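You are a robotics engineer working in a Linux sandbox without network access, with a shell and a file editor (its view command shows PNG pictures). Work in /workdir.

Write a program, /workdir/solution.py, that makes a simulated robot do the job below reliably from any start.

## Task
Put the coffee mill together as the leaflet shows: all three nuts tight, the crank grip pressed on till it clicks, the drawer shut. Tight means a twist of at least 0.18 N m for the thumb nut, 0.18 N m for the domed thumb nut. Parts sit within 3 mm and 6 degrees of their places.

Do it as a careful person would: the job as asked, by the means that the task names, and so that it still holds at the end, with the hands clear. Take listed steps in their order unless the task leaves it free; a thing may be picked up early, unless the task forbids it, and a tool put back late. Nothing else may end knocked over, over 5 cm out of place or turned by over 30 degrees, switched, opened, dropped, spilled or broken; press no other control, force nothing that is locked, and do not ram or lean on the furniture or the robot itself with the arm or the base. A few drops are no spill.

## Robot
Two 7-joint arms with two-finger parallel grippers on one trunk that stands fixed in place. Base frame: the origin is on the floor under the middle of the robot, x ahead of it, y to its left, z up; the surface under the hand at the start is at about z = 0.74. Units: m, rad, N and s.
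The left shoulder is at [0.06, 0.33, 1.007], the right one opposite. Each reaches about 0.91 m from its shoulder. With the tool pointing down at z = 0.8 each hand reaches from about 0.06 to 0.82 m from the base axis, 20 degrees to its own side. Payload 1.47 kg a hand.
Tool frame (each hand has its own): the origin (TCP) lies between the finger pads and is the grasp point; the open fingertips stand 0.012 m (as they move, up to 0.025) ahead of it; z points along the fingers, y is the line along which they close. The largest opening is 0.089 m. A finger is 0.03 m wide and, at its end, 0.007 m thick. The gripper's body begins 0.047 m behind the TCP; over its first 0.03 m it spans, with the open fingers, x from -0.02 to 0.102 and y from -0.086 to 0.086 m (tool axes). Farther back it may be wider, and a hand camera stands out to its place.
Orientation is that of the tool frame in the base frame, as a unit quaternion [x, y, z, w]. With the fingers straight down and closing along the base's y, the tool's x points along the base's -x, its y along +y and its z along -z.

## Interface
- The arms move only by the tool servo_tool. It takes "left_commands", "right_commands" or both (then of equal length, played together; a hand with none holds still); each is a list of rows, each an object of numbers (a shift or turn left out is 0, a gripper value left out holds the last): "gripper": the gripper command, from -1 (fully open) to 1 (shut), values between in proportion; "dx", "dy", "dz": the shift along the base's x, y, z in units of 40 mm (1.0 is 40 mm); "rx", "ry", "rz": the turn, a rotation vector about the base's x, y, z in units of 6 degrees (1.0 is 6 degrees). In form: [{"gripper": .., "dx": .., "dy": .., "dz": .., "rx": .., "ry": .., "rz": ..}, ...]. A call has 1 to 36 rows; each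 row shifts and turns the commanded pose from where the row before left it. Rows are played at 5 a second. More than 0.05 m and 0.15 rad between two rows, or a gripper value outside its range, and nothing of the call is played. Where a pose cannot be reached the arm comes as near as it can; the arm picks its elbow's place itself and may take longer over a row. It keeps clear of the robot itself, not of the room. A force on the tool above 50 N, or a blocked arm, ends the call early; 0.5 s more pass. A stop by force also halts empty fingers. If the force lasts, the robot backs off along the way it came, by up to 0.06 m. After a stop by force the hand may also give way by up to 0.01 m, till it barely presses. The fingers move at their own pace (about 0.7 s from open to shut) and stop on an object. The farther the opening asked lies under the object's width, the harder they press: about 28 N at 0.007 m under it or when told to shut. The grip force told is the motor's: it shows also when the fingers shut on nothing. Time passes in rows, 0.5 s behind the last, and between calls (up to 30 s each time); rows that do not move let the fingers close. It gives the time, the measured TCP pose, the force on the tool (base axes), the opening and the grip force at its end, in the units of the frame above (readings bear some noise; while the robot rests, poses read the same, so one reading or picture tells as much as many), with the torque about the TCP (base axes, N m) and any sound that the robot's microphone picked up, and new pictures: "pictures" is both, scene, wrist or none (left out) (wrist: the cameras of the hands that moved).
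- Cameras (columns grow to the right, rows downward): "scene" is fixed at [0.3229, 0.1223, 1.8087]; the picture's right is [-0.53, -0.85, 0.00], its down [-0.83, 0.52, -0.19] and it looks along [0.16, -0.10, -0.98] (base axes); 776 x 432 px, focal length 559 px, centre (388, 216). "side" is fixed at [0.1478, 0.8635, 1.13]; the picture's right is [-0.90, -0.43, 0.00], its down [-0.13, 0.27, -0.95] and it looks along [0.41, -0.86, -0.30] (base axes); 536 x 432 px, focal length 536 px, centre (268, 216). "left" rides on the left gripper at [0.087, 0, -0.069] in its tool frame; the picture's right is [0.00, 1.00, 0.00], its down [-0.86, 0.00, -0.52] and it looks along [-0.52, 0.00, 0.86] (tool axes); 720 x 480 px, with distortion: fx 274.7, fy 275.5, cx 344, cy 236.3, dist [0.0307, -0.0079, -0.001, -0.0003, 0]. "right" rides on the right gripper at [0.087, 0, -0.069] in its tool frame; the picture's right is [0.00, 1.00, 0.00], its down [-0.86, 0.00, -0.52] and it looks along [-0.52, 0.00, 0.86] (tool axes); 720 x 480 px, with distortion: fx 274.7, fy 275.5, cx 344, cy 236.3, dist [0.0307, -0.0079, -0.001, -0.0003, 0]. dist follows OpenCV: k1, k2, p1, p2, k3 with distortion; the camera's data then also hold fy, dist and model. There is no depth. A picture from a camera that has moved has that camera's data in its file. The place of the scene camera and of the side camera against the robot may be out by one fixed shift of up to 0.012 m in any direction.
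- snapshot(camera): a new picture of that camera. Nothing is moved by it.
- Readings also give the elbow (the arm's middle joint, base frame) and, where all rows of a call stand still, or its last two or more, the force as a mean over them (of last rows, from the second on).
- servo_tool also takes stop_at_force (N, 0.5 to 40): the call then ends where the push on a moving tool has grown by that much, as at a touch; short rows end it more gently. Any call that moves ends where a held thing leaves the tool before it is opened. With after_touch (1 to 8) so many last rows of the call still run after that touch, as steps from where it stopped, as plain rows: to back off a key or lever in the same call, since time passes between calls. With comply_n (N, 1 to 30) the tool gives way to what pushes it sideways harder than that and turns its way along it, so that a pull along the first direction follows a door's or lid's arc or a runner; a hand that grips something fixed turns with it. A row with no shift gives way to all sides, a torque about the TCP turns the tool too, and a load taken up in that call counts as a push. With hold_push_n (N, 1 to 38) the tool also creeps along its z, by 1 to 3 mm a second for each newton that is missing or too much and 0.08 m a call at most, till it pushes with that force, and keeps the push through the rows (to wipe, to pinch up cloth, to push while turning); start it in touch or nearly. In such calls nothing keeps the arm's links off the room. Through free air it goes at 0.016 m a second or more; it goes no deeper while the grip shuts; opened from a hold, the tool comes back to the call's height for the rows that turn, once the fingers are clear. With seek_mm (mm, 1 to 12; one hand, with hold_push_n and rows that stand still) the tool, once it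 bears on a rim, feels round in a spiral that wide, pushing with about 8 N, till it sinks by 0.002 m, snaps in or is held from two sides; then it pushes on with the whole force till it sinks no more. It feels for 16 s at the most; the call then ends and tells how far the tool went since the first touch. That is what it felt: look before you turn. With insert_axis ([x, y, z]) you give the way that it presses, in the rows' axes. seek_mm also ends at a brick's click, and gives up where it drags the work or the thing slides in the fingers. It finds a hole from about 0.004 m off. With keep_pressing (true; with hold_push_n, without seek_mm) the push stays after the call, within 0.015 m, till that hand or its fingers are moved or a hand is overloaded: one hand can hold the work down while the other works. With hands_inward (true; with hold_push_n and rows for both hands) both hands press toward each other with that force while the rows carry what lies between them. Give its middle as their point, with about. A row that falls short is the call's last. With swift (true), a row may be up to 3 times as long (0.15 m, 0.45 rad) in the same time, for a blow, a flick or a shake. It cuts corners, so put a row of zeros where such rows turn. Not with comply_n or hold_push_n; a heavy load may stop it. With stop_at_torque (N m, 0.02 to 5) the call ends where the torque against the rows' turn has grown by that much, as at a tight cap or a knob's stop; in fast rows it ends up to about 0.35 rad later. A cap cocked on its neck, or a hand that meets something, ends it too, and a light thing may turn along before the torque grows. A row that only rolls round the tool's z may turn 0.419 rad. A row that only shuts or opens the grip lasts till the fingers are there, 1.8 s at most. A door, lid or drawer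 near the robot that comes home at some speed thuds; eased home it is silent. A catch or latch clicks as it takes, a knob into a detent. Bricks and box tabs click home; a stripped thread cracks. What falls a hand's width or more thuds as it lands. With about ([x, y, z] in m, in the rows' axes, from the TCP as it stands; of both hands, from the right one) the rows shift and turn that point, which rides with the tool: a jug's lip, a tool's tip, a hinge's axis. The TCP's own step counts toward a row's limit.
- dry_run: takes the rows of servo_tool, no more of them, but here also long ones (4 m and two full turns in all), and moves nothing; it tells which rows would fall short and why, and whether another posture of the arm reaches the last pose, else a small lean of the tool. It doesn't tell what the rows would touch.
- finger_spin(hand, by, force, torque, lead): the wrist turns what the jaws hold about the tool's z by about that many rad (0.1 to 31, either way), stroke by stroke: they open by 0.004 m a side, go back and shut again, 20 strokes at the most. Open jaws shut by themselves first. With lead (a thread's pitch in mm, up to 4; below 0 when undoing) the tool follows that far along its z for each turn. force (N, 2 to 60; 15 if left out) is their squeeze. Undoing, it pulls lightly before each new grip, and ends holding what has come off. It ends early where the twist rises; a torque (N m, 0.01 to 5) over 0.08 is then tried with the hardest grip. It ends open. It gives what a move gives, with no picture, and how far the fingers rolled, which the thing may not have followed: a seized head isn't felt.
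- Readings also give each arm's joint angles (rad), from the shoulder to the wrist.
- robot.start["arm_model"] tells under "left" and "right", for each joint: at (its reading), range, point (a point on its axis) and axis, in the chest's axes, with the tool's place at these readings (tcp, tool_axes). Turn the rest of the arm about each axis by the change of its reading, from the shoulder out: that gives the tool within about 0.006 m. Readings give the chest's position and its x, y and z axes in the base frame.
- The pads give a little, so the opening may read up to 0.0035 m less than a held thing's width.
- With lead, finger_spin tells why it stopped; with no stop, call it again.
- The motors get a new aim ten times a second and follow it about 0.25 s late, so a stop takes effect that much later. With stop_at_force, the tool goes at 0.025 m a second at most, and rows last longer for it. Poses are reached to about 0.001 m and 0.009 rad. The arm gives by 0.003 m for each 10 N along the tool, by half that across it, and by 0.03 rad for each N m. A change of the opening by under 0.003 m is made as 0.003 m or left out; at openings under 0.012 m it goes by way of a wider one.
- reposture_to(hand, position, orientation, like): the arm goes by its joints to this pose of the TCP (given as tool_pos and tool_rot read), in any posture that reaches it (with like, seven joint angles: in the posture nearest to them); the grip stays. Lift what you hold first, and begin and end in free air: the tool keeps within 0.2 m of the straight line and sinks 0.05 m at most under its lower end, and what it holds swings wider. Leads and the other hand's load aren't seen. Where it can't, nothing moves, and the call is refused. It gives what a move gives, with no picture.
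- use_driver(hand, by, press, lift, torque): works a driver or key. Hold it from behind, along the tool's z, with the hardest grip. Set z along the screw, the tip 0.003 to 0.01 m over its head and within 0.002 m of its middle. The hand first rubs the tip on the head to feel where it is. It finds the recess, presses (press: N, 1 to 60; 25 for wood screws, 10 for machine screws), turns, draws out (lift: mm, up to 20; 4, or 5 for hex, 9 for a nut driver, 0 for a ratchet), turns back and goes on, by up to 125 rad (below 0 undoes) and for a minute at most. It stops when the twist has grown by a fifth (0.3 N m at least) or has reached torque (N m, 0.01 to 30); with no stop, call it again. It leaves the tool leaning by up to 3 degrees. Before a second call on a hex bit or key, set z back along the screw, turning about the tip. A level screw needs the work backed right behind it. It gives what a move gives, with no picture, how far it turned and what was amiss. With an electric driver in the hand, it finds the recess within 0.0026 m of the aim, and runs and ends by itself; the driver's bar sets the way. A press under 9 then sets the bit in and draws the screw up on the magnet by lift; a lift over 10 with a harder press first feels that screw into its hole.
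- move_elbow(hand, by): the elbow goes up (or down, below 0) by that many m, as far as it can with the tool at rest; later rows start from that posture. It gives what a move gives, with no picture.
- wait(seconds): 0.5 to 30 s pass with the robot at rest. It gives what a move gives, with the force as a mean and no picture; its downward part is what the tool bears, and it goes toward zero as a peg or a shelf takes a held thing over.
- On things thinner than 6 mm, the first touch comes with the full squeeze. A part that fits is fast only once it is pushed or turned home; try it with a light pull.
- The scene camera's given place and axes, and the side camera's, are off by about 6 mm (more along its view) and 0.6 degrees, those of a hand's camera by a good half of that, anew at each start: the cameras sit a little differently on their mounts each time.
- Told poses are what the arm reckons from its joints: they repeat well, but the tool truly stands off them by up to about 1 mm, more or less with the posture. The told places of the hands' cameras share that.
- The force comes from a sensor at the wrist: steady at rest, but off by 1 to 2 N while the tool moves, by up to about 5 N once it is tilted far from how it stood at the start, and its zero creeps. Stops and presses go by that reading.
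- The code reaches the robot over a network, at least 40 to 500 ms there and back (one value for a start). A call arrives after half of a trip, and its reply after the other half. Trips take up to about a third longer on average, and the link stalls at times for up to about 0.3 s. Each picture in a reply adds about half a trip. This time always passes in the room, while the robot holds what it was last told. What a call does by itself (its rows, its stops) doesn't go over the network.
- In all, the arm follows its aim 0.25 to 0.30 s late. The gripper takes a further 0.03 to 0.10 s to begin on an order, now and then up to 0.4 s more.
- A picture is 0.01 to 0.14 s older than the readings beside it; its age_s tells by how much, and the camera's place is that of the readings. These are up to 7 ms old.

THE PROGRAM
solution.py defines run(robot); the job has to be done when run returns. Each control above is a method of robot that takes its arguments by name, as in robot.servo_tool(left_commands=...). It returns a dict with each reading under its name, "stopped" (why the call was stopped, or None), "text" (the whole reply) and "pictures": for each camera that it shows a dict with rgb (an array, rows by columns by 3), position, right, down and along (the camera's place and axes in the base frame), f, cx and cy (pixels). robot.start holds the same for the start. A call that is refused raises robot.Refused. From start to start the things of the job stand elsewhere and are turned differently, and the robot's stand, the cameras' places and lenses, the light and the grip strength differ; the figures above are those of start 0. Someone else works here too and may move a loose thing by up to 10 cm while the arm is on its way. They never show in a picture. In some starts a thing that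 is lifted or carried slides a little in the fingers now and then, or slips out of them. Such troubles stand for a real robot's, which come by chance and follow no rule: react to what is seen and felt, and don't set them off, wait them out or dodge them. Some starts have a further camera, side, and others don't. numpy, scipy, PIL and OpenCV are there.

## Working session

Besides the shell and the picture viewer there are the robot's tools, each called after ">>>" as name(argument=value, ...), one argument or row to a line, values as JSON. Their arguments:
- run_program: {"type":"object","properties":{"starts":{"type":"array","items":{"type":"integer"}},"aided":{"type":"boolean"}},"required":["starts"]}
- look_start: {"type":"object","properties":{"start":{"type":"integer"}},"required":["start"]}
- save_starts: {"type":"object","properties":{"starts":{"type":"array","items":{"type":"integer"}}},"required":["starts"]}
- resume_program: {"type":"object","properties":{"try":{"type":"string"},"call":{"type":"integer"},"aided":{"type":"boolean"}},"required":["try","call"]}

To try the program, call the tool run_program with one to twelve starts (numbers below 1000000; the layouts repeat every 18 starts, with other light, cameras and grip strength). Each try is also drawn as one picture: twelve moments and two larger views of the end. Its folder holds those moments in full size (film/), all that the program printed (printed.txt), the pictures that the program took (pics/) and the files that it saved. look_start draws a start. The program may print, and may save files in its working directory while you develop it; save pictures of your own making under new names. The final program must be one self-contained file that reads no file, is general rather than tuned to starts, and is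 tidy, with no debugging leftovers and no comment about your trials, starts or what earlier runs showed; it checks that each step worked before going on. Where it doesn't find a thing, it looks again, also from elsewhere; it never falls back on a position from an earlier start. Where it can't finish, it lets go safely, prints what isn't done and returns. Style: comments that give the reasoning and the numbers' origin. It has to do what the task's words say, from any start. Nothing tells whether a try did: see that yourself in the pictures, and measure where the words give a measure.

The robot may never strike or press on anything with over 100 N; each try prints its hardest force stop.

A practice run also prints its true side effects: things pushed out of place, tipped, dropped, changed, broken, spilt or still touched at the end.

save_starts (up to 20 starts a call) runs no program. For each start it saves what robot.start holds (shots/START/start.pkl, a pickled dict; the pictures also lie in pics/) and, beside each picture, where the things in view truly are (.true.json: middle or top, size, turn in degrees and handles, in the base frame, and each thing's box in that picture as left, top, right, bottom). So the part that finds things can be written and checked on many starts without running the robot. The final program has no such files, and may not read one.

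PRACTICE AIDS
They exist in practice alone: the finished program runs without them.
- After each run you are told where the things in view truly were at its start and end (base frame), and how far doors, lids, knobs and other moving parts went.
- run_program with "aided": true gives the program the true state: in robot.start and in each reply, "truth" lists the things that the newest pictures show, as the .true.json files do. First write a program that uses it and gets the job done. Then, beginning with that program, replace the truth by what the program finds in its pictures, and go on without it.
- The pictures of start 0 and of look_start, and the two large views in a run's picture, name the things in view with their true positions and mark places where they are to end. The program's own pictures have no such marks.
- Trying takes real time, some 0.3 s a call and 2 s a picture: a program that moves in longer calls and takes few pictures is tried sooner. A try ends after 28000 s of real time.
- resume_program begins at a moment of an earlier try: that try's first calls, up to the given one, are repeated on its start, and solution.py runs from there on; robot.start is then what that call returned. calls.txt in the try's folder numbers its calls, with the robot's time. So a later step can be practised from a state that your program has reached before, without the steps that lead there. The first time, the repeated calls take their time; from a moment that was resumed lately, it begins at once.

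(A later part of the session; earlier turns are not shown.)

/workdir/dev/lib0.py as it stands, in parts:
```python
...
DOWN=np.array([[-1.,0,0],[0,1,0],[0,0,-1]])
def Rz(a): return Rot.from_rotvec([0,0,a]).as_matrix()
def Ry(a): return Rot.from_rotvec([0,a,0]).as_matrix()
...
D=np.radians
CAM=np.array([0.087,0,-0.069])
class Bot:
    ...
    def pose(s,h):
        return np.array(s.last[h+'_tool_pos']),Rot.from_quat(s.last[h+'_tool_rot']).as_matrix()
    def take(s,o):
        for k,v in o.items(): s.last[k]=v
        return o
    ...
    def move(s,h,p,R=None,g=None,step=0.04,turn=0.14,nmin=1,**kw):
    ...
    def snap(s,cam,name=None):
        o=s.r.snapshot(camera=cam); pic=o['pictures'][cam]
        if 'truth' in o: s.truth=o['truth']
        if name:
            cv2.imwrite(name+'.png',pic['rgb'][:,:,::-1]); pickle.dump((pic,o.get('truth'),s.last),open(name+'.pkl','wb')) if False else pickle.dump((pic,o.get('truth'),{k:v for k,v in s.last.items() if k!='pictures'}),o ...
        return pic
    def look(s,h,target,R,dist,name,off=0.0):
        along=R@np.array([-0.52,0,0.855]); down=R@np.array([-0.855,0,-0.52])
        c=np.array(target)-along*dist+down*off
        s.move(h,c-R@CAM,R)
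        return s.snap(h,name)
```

View /workdir/view/a.png

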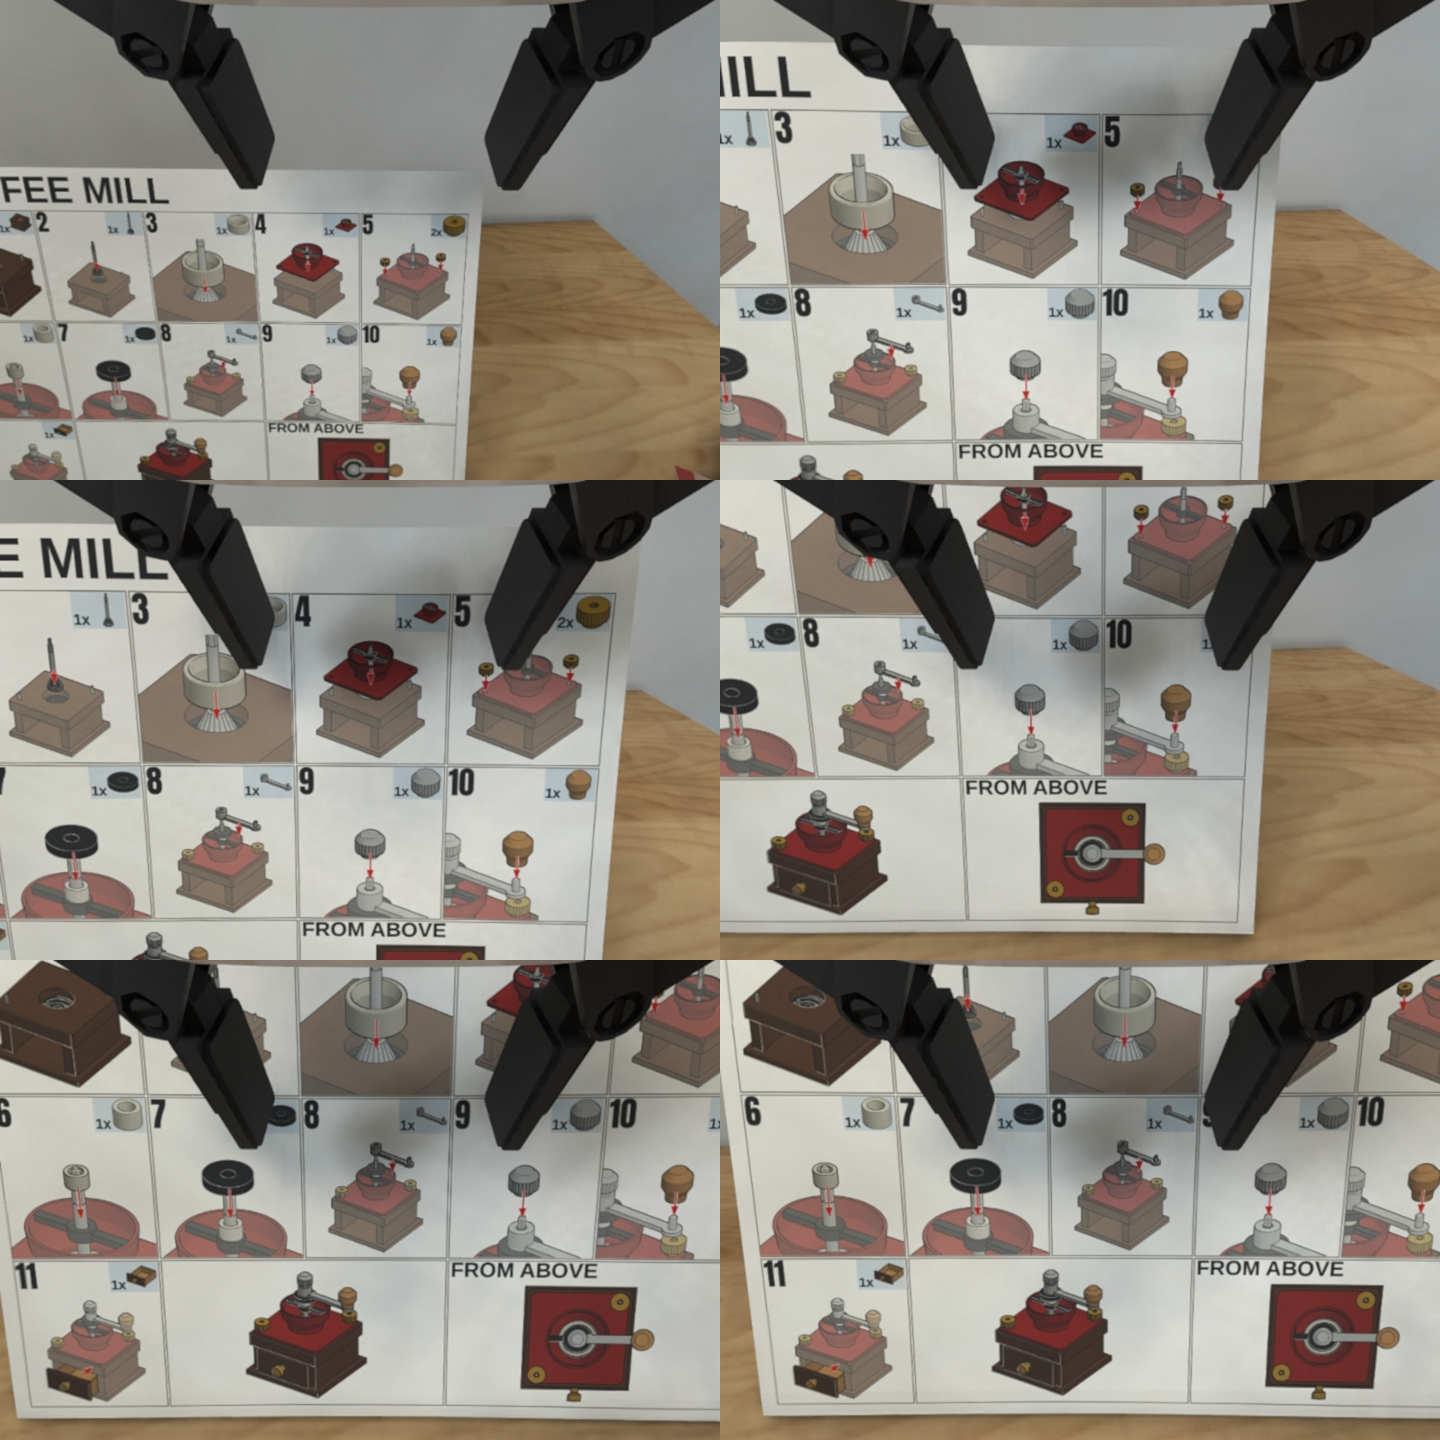

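```bash
cd /workdir; cat > dev/e1.py <<'E'
def run(robot):
    b=Bot(robot)
    T={}
    for t in robot.start['truth']:
        if 'centre' in t: T.setdefault(t['name'],[]).append(t)
    def c(n,i=0): return np.array(T[n][i]['centre'])
    b.move('left',[0.35,0.45,1.08],DOWN)
    def views(h,n,p,top,yaws=(0,),dz=0.012):
        for y in yaws:
            R=Rz(D(y))@DOWN
            for k,(back,hh) in enumerate(((0.0,dz),(0.05,dz))):
                cam=np.array([p[0],p[1],top+0.081+hh])+R@np.array([back,0,0])
                b.move(h,cam-R@CAM,R); b.snap(h,f'{n}_{y}_{k}')
        q=b.pose(h)[0]; q[2]=0.95; b.move(h,q)
    b.move('right',[0.45,-0.1,0.95],DOWN)
    views('right','spindle',c('burr spindle'),0.79,(0,))
    views('right','dome',c('domed thumb nut'),0.79,(0,))
    views('right','grip',c('crank grip'),0.79,(0,))
    views('right','crank',c('crank'),0.80,(0,))
    views('right','hopper',c('red hopper'),0.80,(0,))
    views('right','washer',c('thrust washer'),0.785,(0,))
    views('right','ring',c('ring burr'),0.85,(0,))
    b.move('right',[0.4,-0.3,1.0],DOWN)
    b.move('left',[0.45,0.3,0.95],DOWN)
    views('left','bush',c('white bush'),0.77,(0,))
    views('left','nut',c('thumb nut'),0.78,(0,))
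    views('left','drawer',c('grounds drawer'),0.81,(0,))
    views('left','body',c('coffee mill body'),0.85,(0,))
    print(b.last['text'])
E
cat dev/lib0.py dev/e1.py > solution.py
```

```text
(no output)
```

>>> run_program(
  starts=[8],
  aided=true,
)

```text
start 8: the program ran to its end; ended at 90 s after 59 calls; force stops 0; side effects: none; picture: runs/004_start8/film.png
truly, at the start (base frame, m): coffee mill body middle [0.532, 0.112, 0.791], turned 39.0 degrees; burr spindle middle [0.367, -0.004, 0.754], turned -120.0 degrees; ring burr middle [0.589, -0.055, 0.759], turned 70.0 degrees; red hopper middle [0.518, -0.275, 0.772], turned -90.0 degrees; white bush middle [0.421, 0.291, 0.754], turned 174.0 degrees; thrust washer middle [0.487, -0.143, 0.752], turned 130.0 degrees; crank middle [0.43, -0.267, 0.764], turned -90.0 degrees; grounds drawer middle [0.571, 0.43, 0.772], turned -173.0 degrees; thumb nut middle [0.496, 0.28, 0.756], turned 98.0 degrees; thumb nut middle [0.414, 0.356, 0.756], turned -125.0 degrees; domed thumb nut middle [0.402, -0.099, 0.759], turned -172.0 degrees; crank grip middle [0.378, -0.235, 0.757], turned -30.0 degrees; grey drying board middle [0.507, 0.352, 0.744], turned -98.0 degrees; grey drying board middle [0.49, -0.185, 0.748], turned -90.0 degrees; coffee mill leaflet middle [0.802, 0.038, 0.873], turned -94.0 degrees
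truly, at the end (base frame, m): coffee mill body middle [0.532, 0.112, 0.791], turned 39.0 degrees; burr spindle middle [0.367, -0.004, 0.754], turned -120.0 degrees; ring burr middle [0.589, -0.055, 0.759], turned 70.0 degrees; red hopper middle [0.518, -0.275, 0.772], turned -90.0 degrees; white bush middle [0.421, 0.291, 0.754], turned 174.0 degrees; thrust washer middle [0.487, -0.143, 0.752], turned 130.0 degrees; crank middle [0.43, -0.267, 0.764], turned -90.0 degrees; grounds drawer middle [0.571, 0.43, 0.772], turned -173.0 degrees; thumb nut middle [0.496, 0.28, 0.756], turned 98.0 degrees; thumb nut middle [0.414, 0.356, 0.756], turned -125.0 degrees; domed thumb nut middle [0.402, -0.099, 0.759], turned -172.0 degrees; crank grip middle [0.378, -0.235, 0.757], turned -30.0 degrees; coffee mill leaflet middle [0.802, 0.038, 0.873], turned -94.0 degrees; grey drying board middle [0.49, -0.185, 0.748], turned -90.0 degrees; grey drying board middle [0.507, 0.352, 0.744], turned -98.0 degrees; red napkin middle [0.658, -0.471, 0.761], its own corners [[0.663, -0.452, 0.741], [0.754, -0.495, 0.742], [0.722, -0.39, 0.741], [0.557, -0.434, 0.741]], 33% lying open
3  1. ] err [ 0.2 -0.3  0.4] [ 0.5 -0.3  0. ] F [-0.5, 0.1, 0.2] T [0.0, -0.08, 0.0] w 0.0889 t 55.5
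left to [0.45 0.3  0.95] err [-0.7  1.3 -1.1] [0. 0. 0.] F [-0.1, 0.0, 0.0] T [0.01, -0.01, 0.0] w 0.0889 t 58.5
left to [0.508 0.291 0.794] err [-0.7  0.2 -0.2] [0.  0.1 0.1] F [-0.2, 0.4, -0.2] T [-0.07, -0.03, 0.01] w 0.0889 t 60.8
left to [0.458 0.291 0.794] err [ 0.  -0.1  0.7] [ 0.1 -0.1  0.2] F [-0.2, 0.0, 0.3] T [0.0, -0.02, 0.0] w 0.0889 t 63.0
left to [0.458  0.2909 0.95  ] err [ 0.5 -0.4 -0.4] [-0.1 -0.1 -0. ] F [-0.3, 0.1, 0.1] T [-0.02, -0.04, 0.0] w 0.0889 t 65.5
left to [0.583 0.28  0.804] err [ 0.1  0.  -0.7] [ 0.1  0.1 -0.3] F [-0.2, -0.2, 0.1] T [0.02, -0.02, 0.01] w 0.0889 t 67.7
left to [0.533 0.28  0.804] err [0.  0.1 0.9] [-0.1  0.1  0.1] F [-0.2, -0.2, -0.2] T [0.02, -0.03, 0.0] w 0.0889 t 70.1
left to [0.533  0.2801 0.95  ] err [ 0.4  0.4 -0.6] [ 0.  -0.1  0. ] F [-0.2, 0.5, 0.0] T [-0.05, -0.03, -0.01] w 0.0889 t 72.7
left to [0.658 0.43  0.834] err [ 0.  -1.   1.3] [-0.1  0.1  0. ] F [0.0, -0.1, 0.1] T [0.01, -0.01, 0.0] w 0.0889 t 75.7
left to [0.608 0.43  0.834] err [0.3 0.1 0.5] [ 0.1 -0.2  0. ] F [0.0, 0.0, -0.1] T [0.0, -0.01, 0.0] w 0.0889 t 78.7
left to [0.6083 0.4301 0.95  ] err [ 0.   0.7 -0.9] [-0.  -0.   0.1] F [-0.3, 0.5, -0.5] T [-0.05, -0.05, 0.0] w 0.0889 t 81.1
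left to [0.619 0.112 0.874] err [ 0.  -0.2  0.6] [ 0.2  0.  -0.5] F [-0.3, 0.0, 0.0] T [0.0, -0.04, 0.0] w 0.0889 t 84.7
left to [0.569 0.112 0.874] err [-0.3  0.3  0.3] [-0.1  0.1  0. ] F [-0.3, -0.4, 0.3] T [0.04, -0.03, 0.0] w 0.0889 t 87.1
left to [0.5687 0.1123 0.95  ] err [0.8 1.1 0.1] [0.  0.  0.1] F [0.4, 0.1, -0.1] T [0.0, 0.04, -0.01] w 0.0889 t 89.3
t: 89.3
left_tool_pos: [0.5695, 0.1134, 0.9501]
left_tool_rot: [-0.001, 1.0, -0.001, -0.001]
left_wrist_force: [0.4, 0.1, -0.1]
left_ft_torque: [0.0, 0.04, -0.01]
left_gripper_width: 0.0889
left_gripper_force: 0.0
left_joint angles: [2.628, -0.564, -1.993, 1.691, -0.538, 1.246, -2.382]
left_elbow: [0.2362, 0.3741, 1.243]
right_tool_pos: [0.4007, -0.2997, 1.0004]
right_tool_rot: [-0.001, 1.0, 0.003, 0.002]
right_wrist_force: [-0.2, -0.2, -0.3]
right_ft_torque: [0.04, -0.03, 0.0]
right_gripper_width: 0.0889
right_gripper_force: 0.0
right_joint angles: [0.192, -0.464, -0.091, 2.386, -0.037, 1.213, -3.021]
right_elbow: [-0.022, -0.351, 1.292]
left joints allow a turn about the tool's z of: [0.873, -5.585]
chest position: [0.0001, -0.0, 1.0071]
chest axes: [[1.0, 0.0, 0.0], [0.0, 1.0, 0.0], [0.0, 0.0, 1.0]]
```

```bash
cd /workdir; cat > dev/mont.py <<'E'
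import cv2,numpy as np,sys
# mont.py out cols scale x0 y0 x1 y1 files...
out,cols,sc=sys.argv[1],int(sys.argv[2]),float(sys.argv[3]); x0,y0,x1,y1=map(int,sys.argv[4:8])
ims=[]
for f in sys.argv[8:]:
    im=cv2.imread(f)[y0:y1,x0:x1]
    im=cv2.resize(im,None,fx=sc,fy=sc,interpolation=cv2.INTER_CUBIC if sc>1 else cv2.INTER_AREA)
    cv2.putText(im,f.split('/')[-1][:-4],(4,14),0,0.5,(0,255,255),1); ims.append(im)
H=max(i.shape[0] for i in ims);W=max(i.shape[1] for i in ims)
ims=[cv2.copyMakeBorder(i,0,H-i.shape[0],0,W-i.shape[1],0) for i in ims]
while len(ims)%cols: ims.append(ims[0]*0)
cv2.imwrite(out,np.vstack([np.hstack(ims[i:i+cols]) for i in range(0,len(ims),cols)]))
E
cd runs/004_start8; python3 ../../dev/mont.py ../../view/a.png 2 1.6 110 0 590 290 spindle_0_0.png spindle_0_1.png crank_0_0.png crank_0_1.png hopper_0_0.png hopper_0_1.png;  python3 ../../dev/mont.py ../../view/b.png 4 2.2 264 0 424 260 dome_0_?.png grip_0_?.png  bush_0_?.png nut_0_?.png; python3 ../../dev/mont.py ../../view/c.png 2 1.6 110 0 590 330 ring_0_1.png washer_0_1.png drawer_0_?.png body_0_?.png
```

```text
(no output)
```

View /workdir/view/a.png

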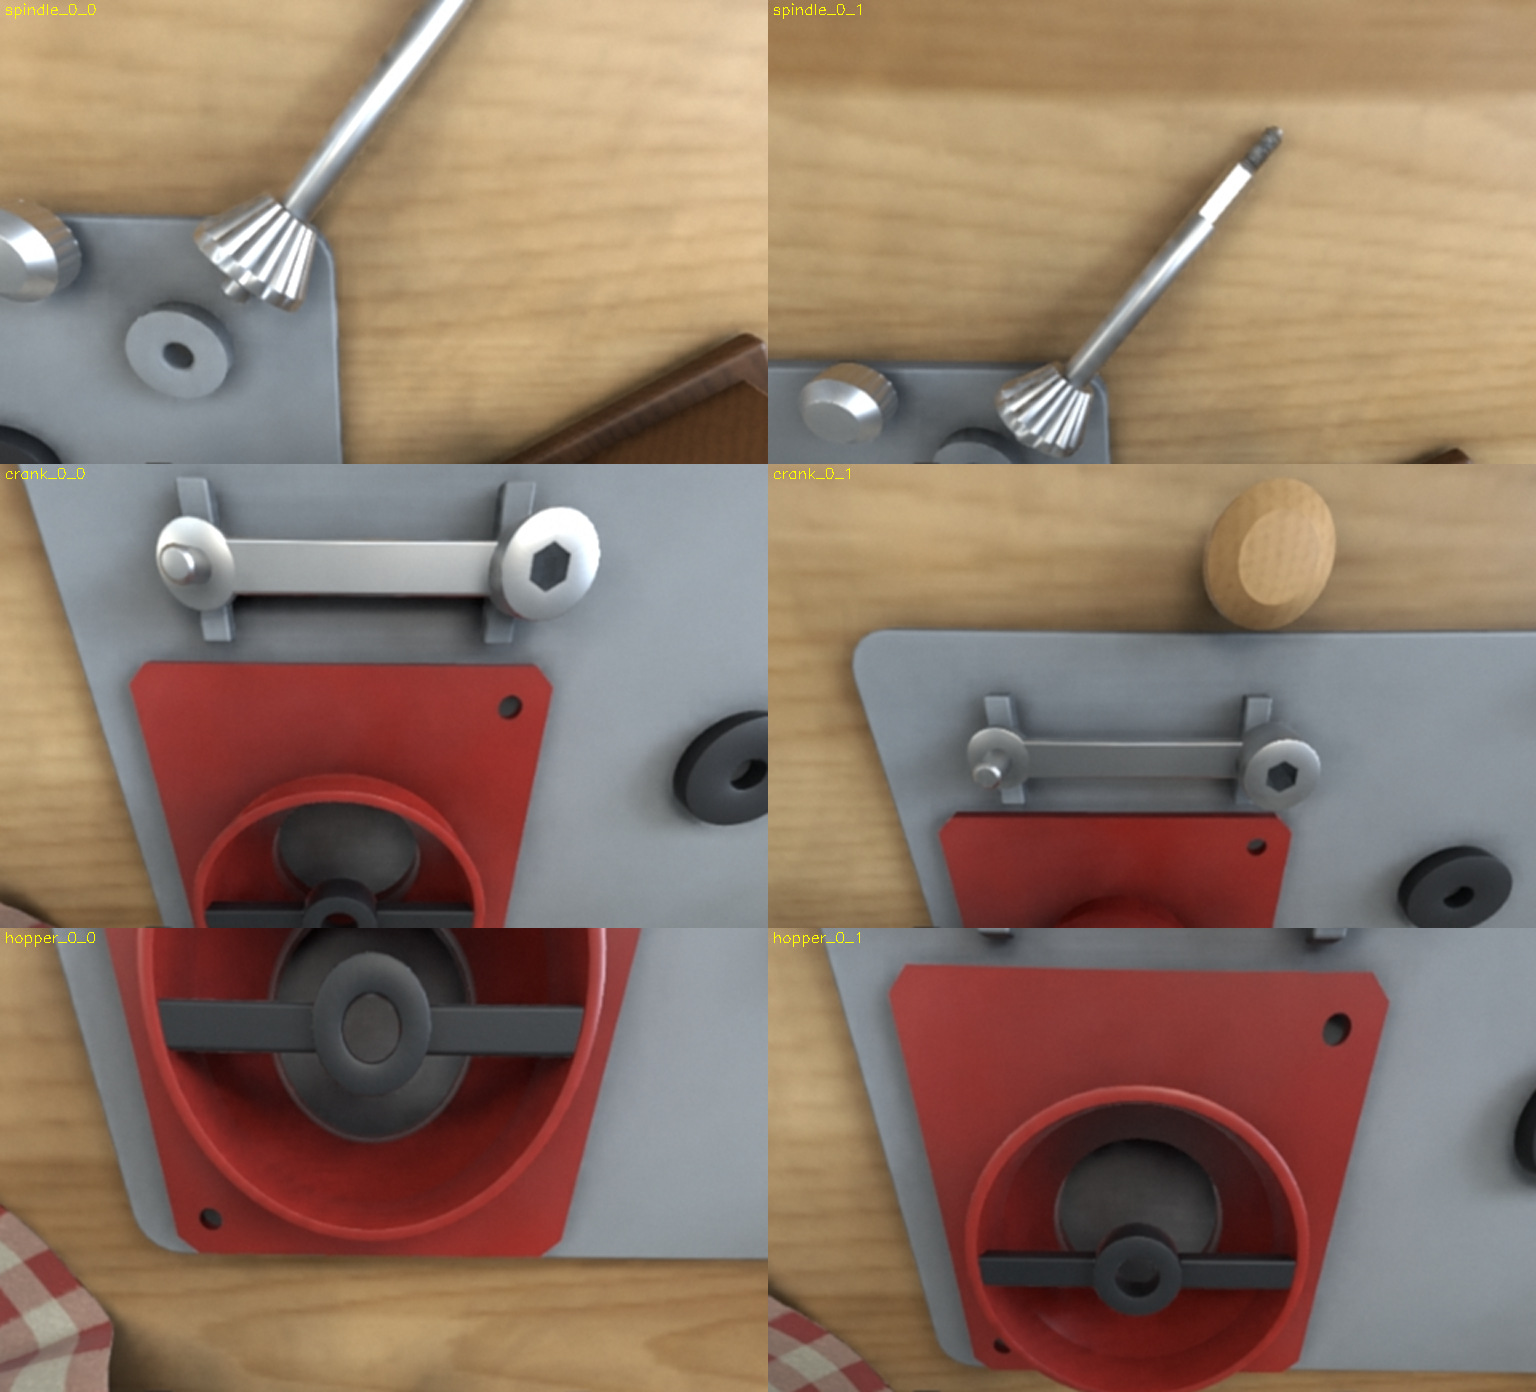

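View /workdir/view/b.png

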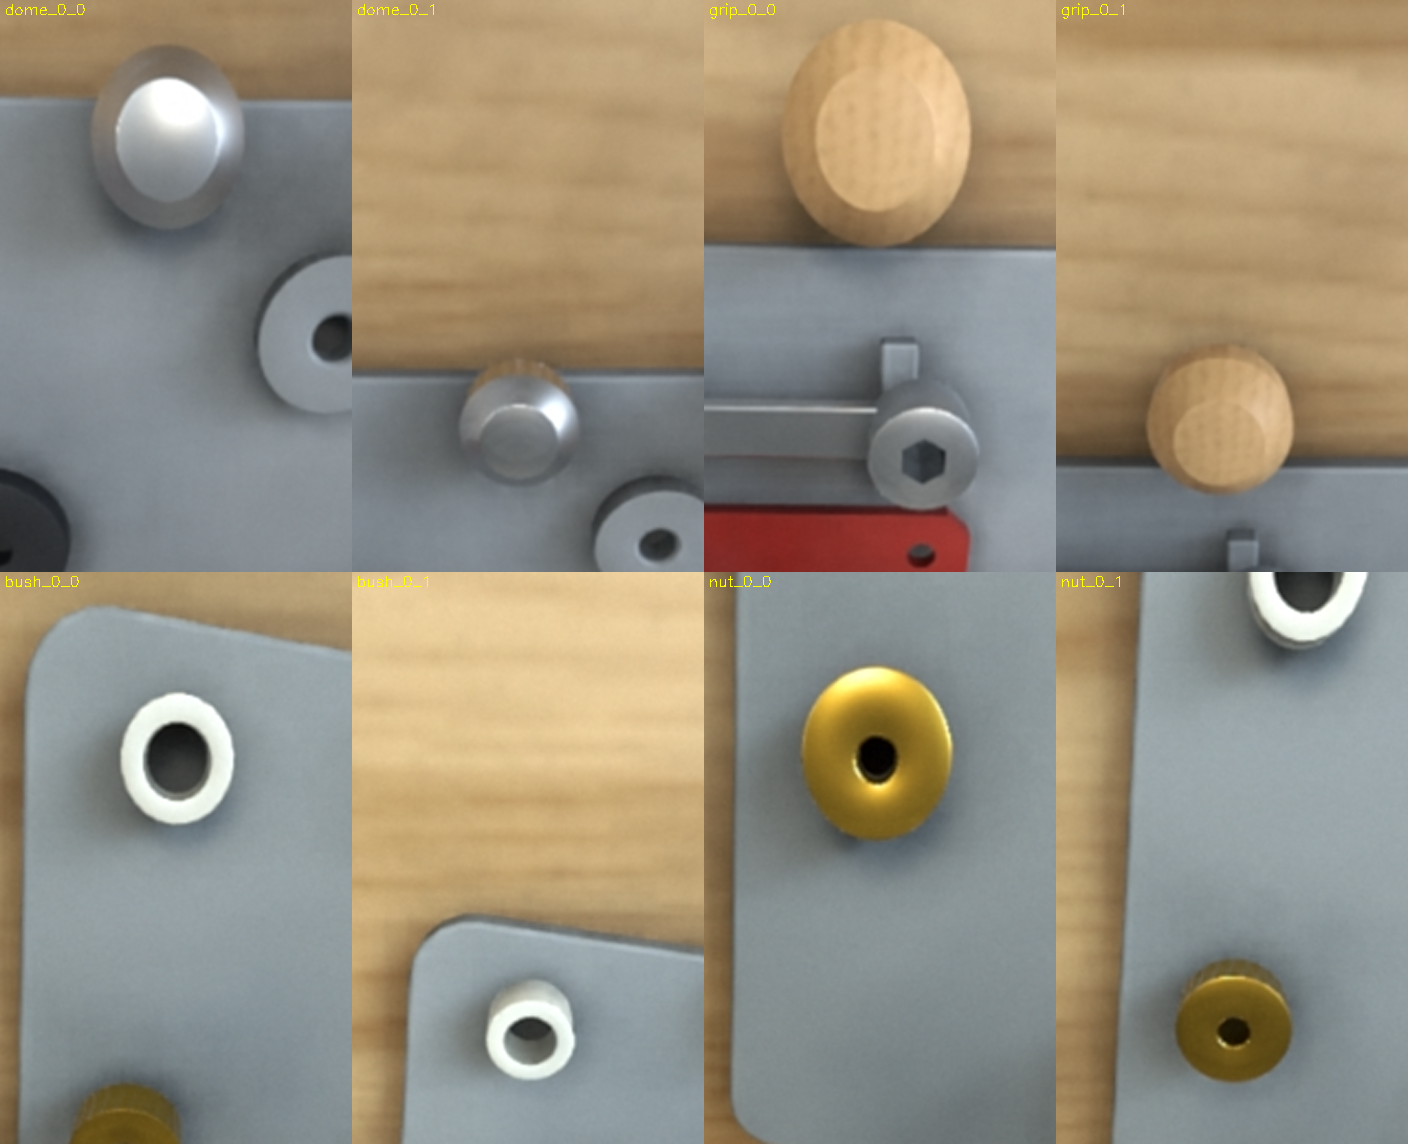

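View /workdir/view/c.png

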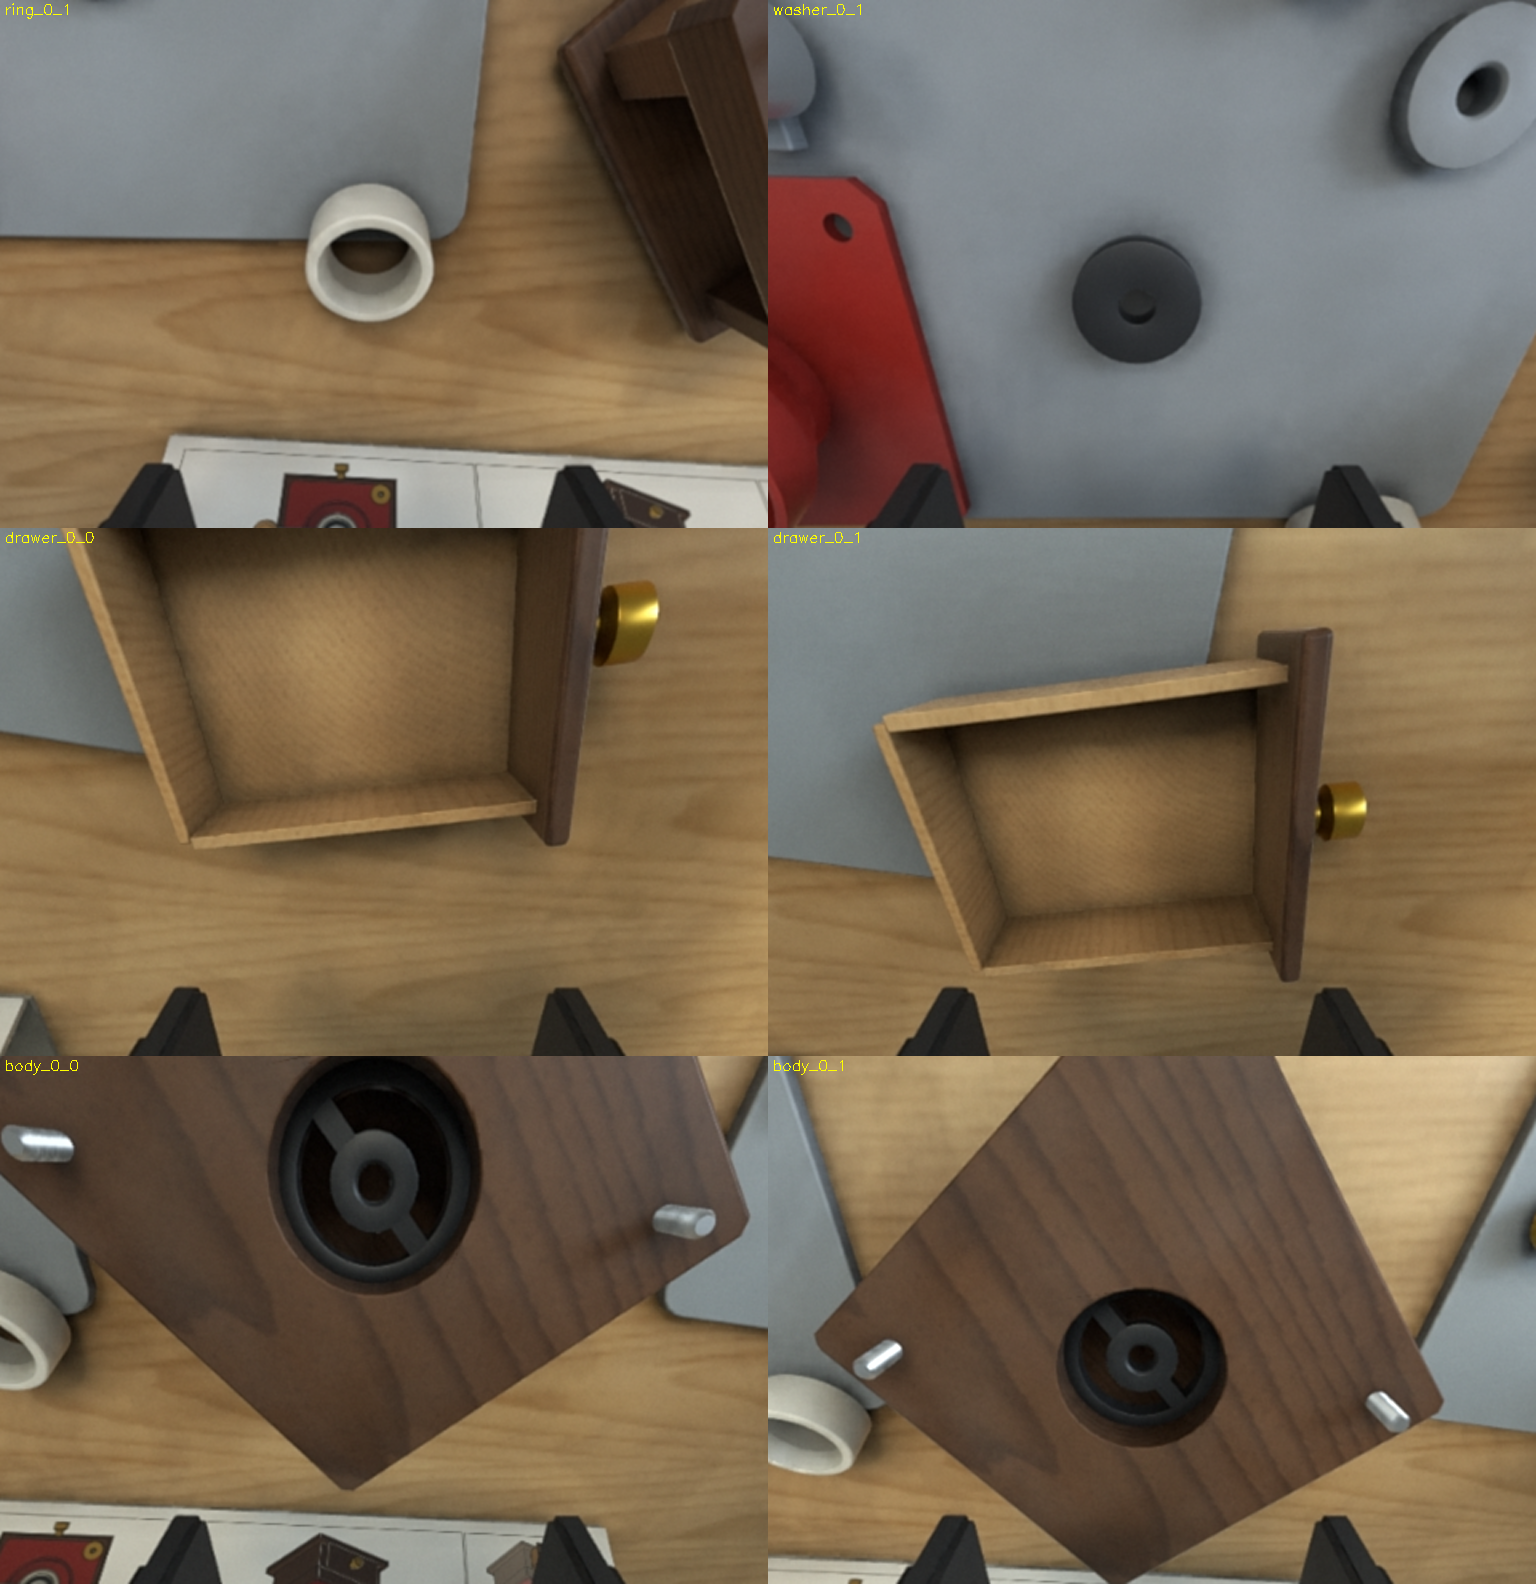

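```bash
cd /workdir; cat > dev/e1.py <<'E'
import time
def run(robot):
    b=Bot(robot)
    t0=time.time()
    b.move('left',[0.35,0.45,1.08],DOWN)
    tgt=np.array([0.45,-0.15,0.95])
    b.move('right',tgt,DOWN)
    def show(tag):
        q,Q=b.pose('right'); print(tag,np.round((q-tgt)*1000,1),np.round(np.degrees(Rot.from_matrix(Q@DOWN.T).as_rotvec()),2),b.last['t'],round(time.time()-t0,1))
    for i in range(3):
        b.take(robot.servo_tool(right_commands=[{}])); show('zero')
    b.take(robot.wait(seconds=1)); show('wait')
    for ax in ('dx','dy','dz'):
        for s in (1,1,1,1,1,-1,-1,-1,-1,-1):
            b.take(robot.servo_tool(right_commands=[{ax:s*0.0003/0.04}])); show(ax+str(s))
    for i in range(4):
        b.move('right',tgt,DOWN); show('iter')
    o=robot.snapshot(camera='right'); print(o['text']); print(list(o)); show('snap')
    for g in (-1,-0.5,0,0.4,0.6,0.8,1,-1):
        b.take(robot.servo_tool(right_commands=[{'gripper':g}])); print(g,b.last['right_gripper_width'],b.last['right_gripper_force'],b.last['t'])
        b.snap('right',f'g{g}')
    c=np.array([0.52,-0.15,0.74]); k=0
    for yaw,tilt,d in ((0,0,.3),(0,30,.3),(0,-10,.3),(60,0,.3),(60,30,.3),(120,15,.3),(170,15,.3),(90,15,.22),(0,15,.22),(-40,15,.3)):
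        R=Rz(D(-yaw))@Ry(D(tilt))@DOWN
        b.look('right',c,R,d,f'cal{k}',off=0.05); k+=1
        print(b.last['right_joint angles'])
    show('end')
    print(robot.dry_run(right_commands=[{'dx':20}]))
E
cat dev/lib0.py dev/e1.py > solution.py
```

```text
(no output)
```

>>> run_program(
  starts=[3],
  aided=true,
)

```text
start 3: the program ran to its end; ended at 66 s after 78 calls; force stops 0; side effects: none; picture: runs/005_start3/film.png
truly, at the start (base frame, m): coffee mill body middle [0.604, 0.097, 0.791], turned 167.0 degrees; burr spindle middle [0.464, -0.033, 0.808], turned -80.0 degrees; ring burr middle [0.577, -0.044, 0.76], turned 65.0 degrees; red hopper middle [0.541, -0.295, 0.772], turned -96.0 degrees; white bush middle [0.5, 0.443, 0.754], turned 64.0 degrees; thrust washer middle [0.575, -0.168, 0.752], turned -96.0 degrees; crank middle [0.454, -0.279, 0.764], turned -96.0 degrees; grounds drawer middle [0.625, 0.41, 0.772], turned -70.0 degrees; thumb nut middle [0.507, 0.385, 0.756], turned -12.0 degrees; thumb nut middle [0.575, 0.282, 0.756], turned -13.0 degrees; domed thumb nut middle [0.508, -0.16, 0.759], turned -100.0 degrees; crank grip middle [0.446, -0.192, 0.765], turned -10.0 degrees; grey drying board middle [0.522, -0.203, 0.748], turned -96.0 degrees
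truly, at the end (base frame, m): coffee mill body middle [0.604, 0.097, 0.791], turned 167.0 degrees; burr spindle middle [0.464, -0.033, 0.808], turned -80.0 degrees; ring burr middle [0.577, -0.044, 0.76], turned 65.0 degrees; red hopper middle [0.541, -0.295, 0.772], turned -96.0 degrees; white bush middle [0.5, 0.443, 0.754], turned 64.0 degrees; thrust washer middle [0.575, -0.168, 0.752], turned -96.0 degrees; crank middle [0.454, -0.279, 0.764], turned -96.0 degrees; grounds drawer middle [0.625, 0.41, 0.772], turned -70.0 degrees; thumb nut middle [0.507, 0.385, 0.756], turned -12.0 degrees; thumb nut middle [0.575, 0.282, 0.756], turned -13.0 degrees; domed thumb nut middle [0.508, -0.16, 0.759], turned -100.0 degrees; crank grip middle [0.446, -0.192, 0.765], turned -10.0 degrees; grey drying board middle [0.522, -0.203, 0.748], turned -96.0 degrees; coffee mill leaflet middle [0.842, 0.028, 0.873], turned -97.0 degrees; grey drying board middle [0.566, 0.366, 0.744], turned -79.0 degrees; red napkin middle [0.708, -0.471, 0.761], its own corners [[0.713, -0.452, 0.741], [0.804, -0.495, 0.742], [0.772, -0.39, 0.741], [0.607, -0.434, 0.741]], 33% lying open
h': [{'name': 'coffee mill body', 'centre': [0.604, 0.097, 0.791], 'size': [0.145, 0.145, 0.102], 'yaw': 167.0, 'tilt': 0, 'foot_top_z': [0.74, 0.842]}, {'name': 'burr spindle', 'centre': [0.464, -0.033, 0.808], 'size': [0.032, 0.032, 0.12], 'yaw': -80.0, 'tilt': 0, 'foot_top_z': [0.748, 0.867]}, {'name': 'ring burr', 'centre': [0.577, -0.044, 0.76], 'size': [0.05, 0.05, 0.024], 'yaw': 65.0, 'tilt': 0, 'foot_top_z': [0.748, 0.772]}, {'name': 'red hopper', 'centre': [0.541, -0.295, 0.772], 'size': [0.128, 0.128, 0.048], 'yaw': -96.0, 'tilt': 0, 'foot_top_z': [0.748, 0.796]}, {'name': 'white bush', 'centre':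 [0.5, 0.443, 0.754], 'size': [0.018, 0.018, 0.012], 'yaw': 64.0, 'tilt': 0, 'foot_top_z': [0.748, 0.76]}, {'name': 'thrust washer', 'centre': [0.575, -0.168, 0.752], 'size': [0.038, 0.038, 0.008], 'yaw': -96.0, 'tilt': 0, 'foot_top_z': [0.748, 0.756]}, {'name': 'crank', 'centre': [0.454, -0.279, 0.764], 'size': [0.106, 0.022, 0.019], 'yaw': -96.0, 'tilt': 0, 'foot_top_z': [0.755, 0.774]}, {'name': 'grounds drawer', 'centre': [0.625, 0.41, 0.772], 'size': [0.102, 0.134, 0.048], 'yaw': -70.0, 'tilt': 0, 'foot_top_z': [0.748, 0.796]}, {'name': 'thumb nut', 'centre': [0.507, 0.385, 0.756], 'size': [0.025, 0.025, 0.016], 'yaw': -12.0, 'tilt': 0, 'foot_top_z': [0.748, 0.764]}, {'name': 'thumb nut', 'centre': [0.575, 0.282, 0.756], 'size': [0.025, 0.025, 0.016], 'yaw': -13.0, 'tilt': 0, 'foot_top_z': [0.748, 0.764]}, {'name': 'domed thumb nut', 'centre': [0.508, -0.16, 0.759], 'size': [0.025, 0.025, 0.022], 'yaw': -100.0, 'tilt': 0, 'foot_top_z': [0.748, 0.77]}, {'name': 'crank grip', 'centre': [0.446, -0.192, 0.765], 'size': [0.03, 0.03, 0.034], 'yaw': -10.0, 'tilt': 0, 'foot_top_z': [0.748, 0.782]}, {'name': 'grey drying board', 'centre': [0.522, -0.203, 0.748], 'size': [0.34, 0.19, 0.017], 'yaw': -96.0, 'tilt': 0, 'foot_top_z': [0.74, 0.757]}, {'name': 'coffee mill leaflet', 'centre': [0.842, 0.028, 0.873], 'size': [0.42, 0.193, 0.265], 'yaw': -97.0, 'tilt': 0, 'foot_top_z': [0.74, 1.005]}, {'name': 'grey drying board', 'centre': [0.566, 0.366, 0.744], 'size': [0.2, 0.19, 0.008], 'yaw': -79.0, 'tilt': 0, 'foot_top_z': [0.74, 0.748]}, {'name': 'red napkin', 'centre': [0.708, -0.471, 0.761], 'corners': [[0.621, -0.517, 0.743], [0.777, -0.541, 0.744], [0.772, -0.39, 0.741], [0.591, -0.424, 0.749]], 'top_z': 0.801, 'own_corners': [[0.713, -0.452, 0.741], [0.804, -0.495, 0.742],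 [0.772, -0.39, 0.741], [0.607, -0.434, 0.741]], 'lies_open': 0.33}], 'pictures': {}}
```

```bash
cd /workdir; cut -c1-400 runs/005_start3/printed.txt
```

```text
left to [0.35 0.45 1.08] err [-0.5  0.2  0.6] [-0.2  0.  -0.1] F [0.1, -0.6, -0.2] T [0.07, 0.01, -0.01] w 0.0888 t 2.4
right to [ 0.45 -0.15  0.95] err [ 0.8 -0.4  0.5] [-0.1  0.2  0. ] F [-0.1, -0.1, 0.0] T [0.0, -0.03, -0.01] w 0.0888 t 4.2
zero [ 0.5 -0.2  0.5] [0.   0.   0.11] 5.0 3.6
zero [ 0.6 -0.2  0.6] [0.   0.   0.11] 5.8 4.1
zero [ 0.6 -0.2  0.5] [0.   0.   0.11] 6.5 4.9
wait [ 0.6 -0.2  0.5] [0.   0.   0.11] 8.1 5.9
dx1 [ 0.6 -0.2  0.5] [0.   0.   0.11] 8.8 6.4
dx1 [ 0.6 -0.2  0.5] [0.   0.   0.11] 9.6 7.0
dx1 [1.2 0.9 0.6] [0.   0.   0.11] 10.4 7.6
dx1 [1.2 0.8 0.4] [0.   0.   0.11] 11.2 8.2
dx1 [ 2.3 -0.1  0.5] [0.   0.   0.11] 12.0 8.9
dx-1 [2.2 0.  0.4] [0.   0.   0.11] 12.8 9.6
dx-1 [1.  0.7 0.4] [0.   0.   0.11] 13.5 10.1
dx-1 [1.  0.6 0.5] [0.   0.   0.11] 14.3 10.7
dx-1 [ 0.4 -0.1  0.4] [0.   0.   0.11] 15.1 11.2
dx-1 [0.5 0.  0.5] [0.   0.   0.11] 15.9 11.8
dy1 [0.5 0.  0.4] [0.   0.   0.11] 16.6 12.4
dy1 [0.1 1.4 0.5] [0.   0.   0.11] 17.4 13.2
dy1 [0.2 1.3 0.4] [0.   0.   0.11] 18.2 13.8
dy1 [0.2 1.3 0.4] [0.   0.   0.11] 19.0 14.4
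dy1 [0.2 1.3 0.4] [0.   0.   0.11] 19.8 15.0
dy-1 [0.2 1.3 0.4] [0.   0.   0.11] 20.5 15.5
dy-1 [0.2 1.3 0.4] [0.   0.   0.11] 21.3 16.2
dy-1 [0.2 1.3 0.4] [0.   0.   0.11] 22.1 16.8
dy-1 [0.2 1.3 0.4] [0.   0.   0.11] 22.9 17.5
dy-1 [-0.4  0.4  0.3] [0.   0.   0.11] 23.6 18.1
dz1 [ 0.4 -0.2  0.2] [0.   0.   0.11] 24.4 18.7
dz1 [ 0.4 -0.1  1.3] [0.   0.   0.11] 25.2 19.3
dz1 [ 0.4 -0.1  1.2] [0.   0.   0.11] 26.0 19.9
dz1 [ 0.4 -0.1  1.2] [0.   0.   0.11] 26.8 20.5
dz1 [ 0.4 -0.1  1.2] [0.   0.   0.11] 27.6 21.1
dz-1 [ 0.4 -0.1  1.2] [0.   0.   0.11] 28.3 21.7
dz-1 [ 0.4 -0.1  1.2] [0.   0.   0.11] 29.1 22.3
dz-1 [ 0.4 -0.1  1.2] [0.   0.   0.11] 29.9 22.9
dz-1 [ 0.5 -0.2  0.2] [0.   0.   0.11] 30.7 23.5
dz-1 [ 0.5 -0.3  0.3] [0.   0.   0.11] 31.4 24.0
right to [ 0.45 -0.15  0.95] err [-0.6  0.6  0.1] [0.  0.  0.1] F [-0.1, 0.1, -0.1] T [-0.02, -0.03, -0.01] w 0.0888 t 32.2
iter [-0.6  0.6  0.1] [0.   0.   0.11] 32.2 24.6
right to [ 0.45 -0.15  0.95] err [ 0.3 -0.2  0. ] [ 0.   0.  -0.5] F [-0.2, 0.2, -0.2] T [-0.03, -0.04, -0.01] w 0.0888 t 33.0
iter [ 0.3 -0.2  0. ] [ 0.    0.   -0.46] 33.0 25.2
right to [ 0.45 -0.15  0.95] err [ 0.4 -0.2  0. ] [0.  0.  0.1] F [-0.1, -0.2, -0.1] T [0.02, -0.03, -0.01] w 0.0888 t 33.8
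iter [ 0.4 -0.2  0. ] [0.   0.   0.11] 33.8 26.0
right to [ 0.45 -0.15  0.95] err [-0.7  0.4  0.3] [0.  0.  0.1] F [-0.3, -0.3, 0.2] T [0.03, -0.04, 0.0] w 0.0888 t 34.5
iter [-0.7  0.4  0.3] [0.   0.   0.11] 34.5 26.6
taken
['stopped', 'text', 'taken', 'truth', 'pictures']
snap [-0.7  0.4  0.3] [0.   0.   0.11] 34.5 27.3
-1 0.0888 0.0 35.4
-0.5 0.0668 0.1 36.5
0 0.0448 0.0 37.8
0.4 0.0267 0.0 38.9
0.6 0.0181 0.0 39.9
0.8 0.008 0.0 41.0
1 0.0 22.5 42.1
-1 0.0888 0.1 43.5
right to [ 0.4938 -0.15    0.9535] err [ 0.7 -0.2  0. ] [0.  0.  0.1] F [-0.1, -0.2, 0.0] T [0.02, -0.02, 0.0] w 0.0888 t 44.8
[1.14, 0.023, -0.752, 2.061, 0.017, 1.065, -2.765]
right to [ 0.604 -0.15   0.938] err [-1.8 -1.1 -0.2] [-0.1 -0.1  0. ] F [-0.1, 0.1, 0.4] T [-0.02, -0.03, 0.01] w 0.0888 t 46.7
[0.309, 1.079, -0.215, 0.466, 0.311, 2.115, -2.894]
right to [ 0.4571 -0.15    0.9457] err [ 1.4  1.5 -0.1] [ 0.2  0.1 -0.1] F [-0.2, -0.5, -0.2] T [0.04, -0.05, -0.01] w 0.0888 t 48.6
[0.651, -0.19, -0.187, 2.351, -0.148, 0.827, -2.585]
right to [ 0.5069 -0.1273  0.9535] err [ 0.4 -0.1  0.1] [-0.1 -0.1 -0.3] F [0.1, -0.1, 0.0] T [0.0, 0.0, -0.01] w 0.0888 t 50.9
[0.588, 0.086, -0.168, 1.981, 0.014, 1.077, -1.676]
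right to [ 0.562  -0.2228  0.938 ] err [-0.7  0.1 -0.3] [-0.2 -0.1  0.3] F [-0.1, -0.5, 0.1] T [0.04, -0.02, -0.03] w 0.0888 t 52.5
[0.29, 0.375, -0.33, 1.681, 0.557, 1.436, -2.306]
right to [ 0.505  -0.1759  0.953 ] err [0.6 0.5 0.4] [ 0.2 -0.4 -0.1] F [-0.2, -0.3, 0.0] T [0.03, -0.02, -0.01] w 0.0888 t 54.8
[0.508, -0.108, -0.237, 2.262, 0.223, 0.801, -0.916]
right to [ 0.4906 -0.1552  0.953 ] err [ 0.   0.7 -0.3] [0.  0.1 0.2] F [0.8, -0.1, 0.1] T [0.02, 0.09, 0.02] w 0.0888 t 56.9
[0.424, -0.164, -0.017, 2.342, -0.091, 0.71, 0.291]
right to [ 0.52   -0.2024  0.8762] err [-0.7 -0.7 -0.5] [0.  0.2 0. ] F [0.2, -0.4, 0.2] T [0.04, 0.02, 0.0] w 0.0888 t 59.6
[0.396, 0.122, -0.227, 2.197, 0.394, 0.824, -1.667]
right to [ 0.5724 -0.15    0.8762] err [ 0.5  0.  -1. ] [-0.  -0.1 -0.3] F [0.3, -0.2, 0.1] T [0.01, 0.05, -0.01] w 0.0888 t 62.8
[0.361, 0.532, -0.07, 1.553, 0.113, 1.309, -2.885]
right to [ 0.5429 -0.1308  0.953 ] err [-0.6  0.2  0.5] [0.2 0.  0.2] F [0.4, -0.2, -0.2] T [0.02, 0.04, -0.02] w 0.0888 t 65.4
[-0.367, 0.661, 1.105, 1.499, -0.572, 1.609, -3.061]
end [92.3 19.4  3.5] [-5.04 14.31 40.  ] 65.4 62.0
{'stopped': None, 'text': 'right hand would fall short: row 1 (row 1: joint 7 at its end (1 is at the shoulder); short by 0.71 m and 0.0 rad; no clear posture reaches the last pose from here)', 'right hand would fall short': 'row 1 (row 1: joint 7 at its end (1 is at the shoulder); short by 0.71 m and 0.0 rad; no clear posture reaches the last pose from here)', 'truth': [{'name': 'coffee mill body
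```

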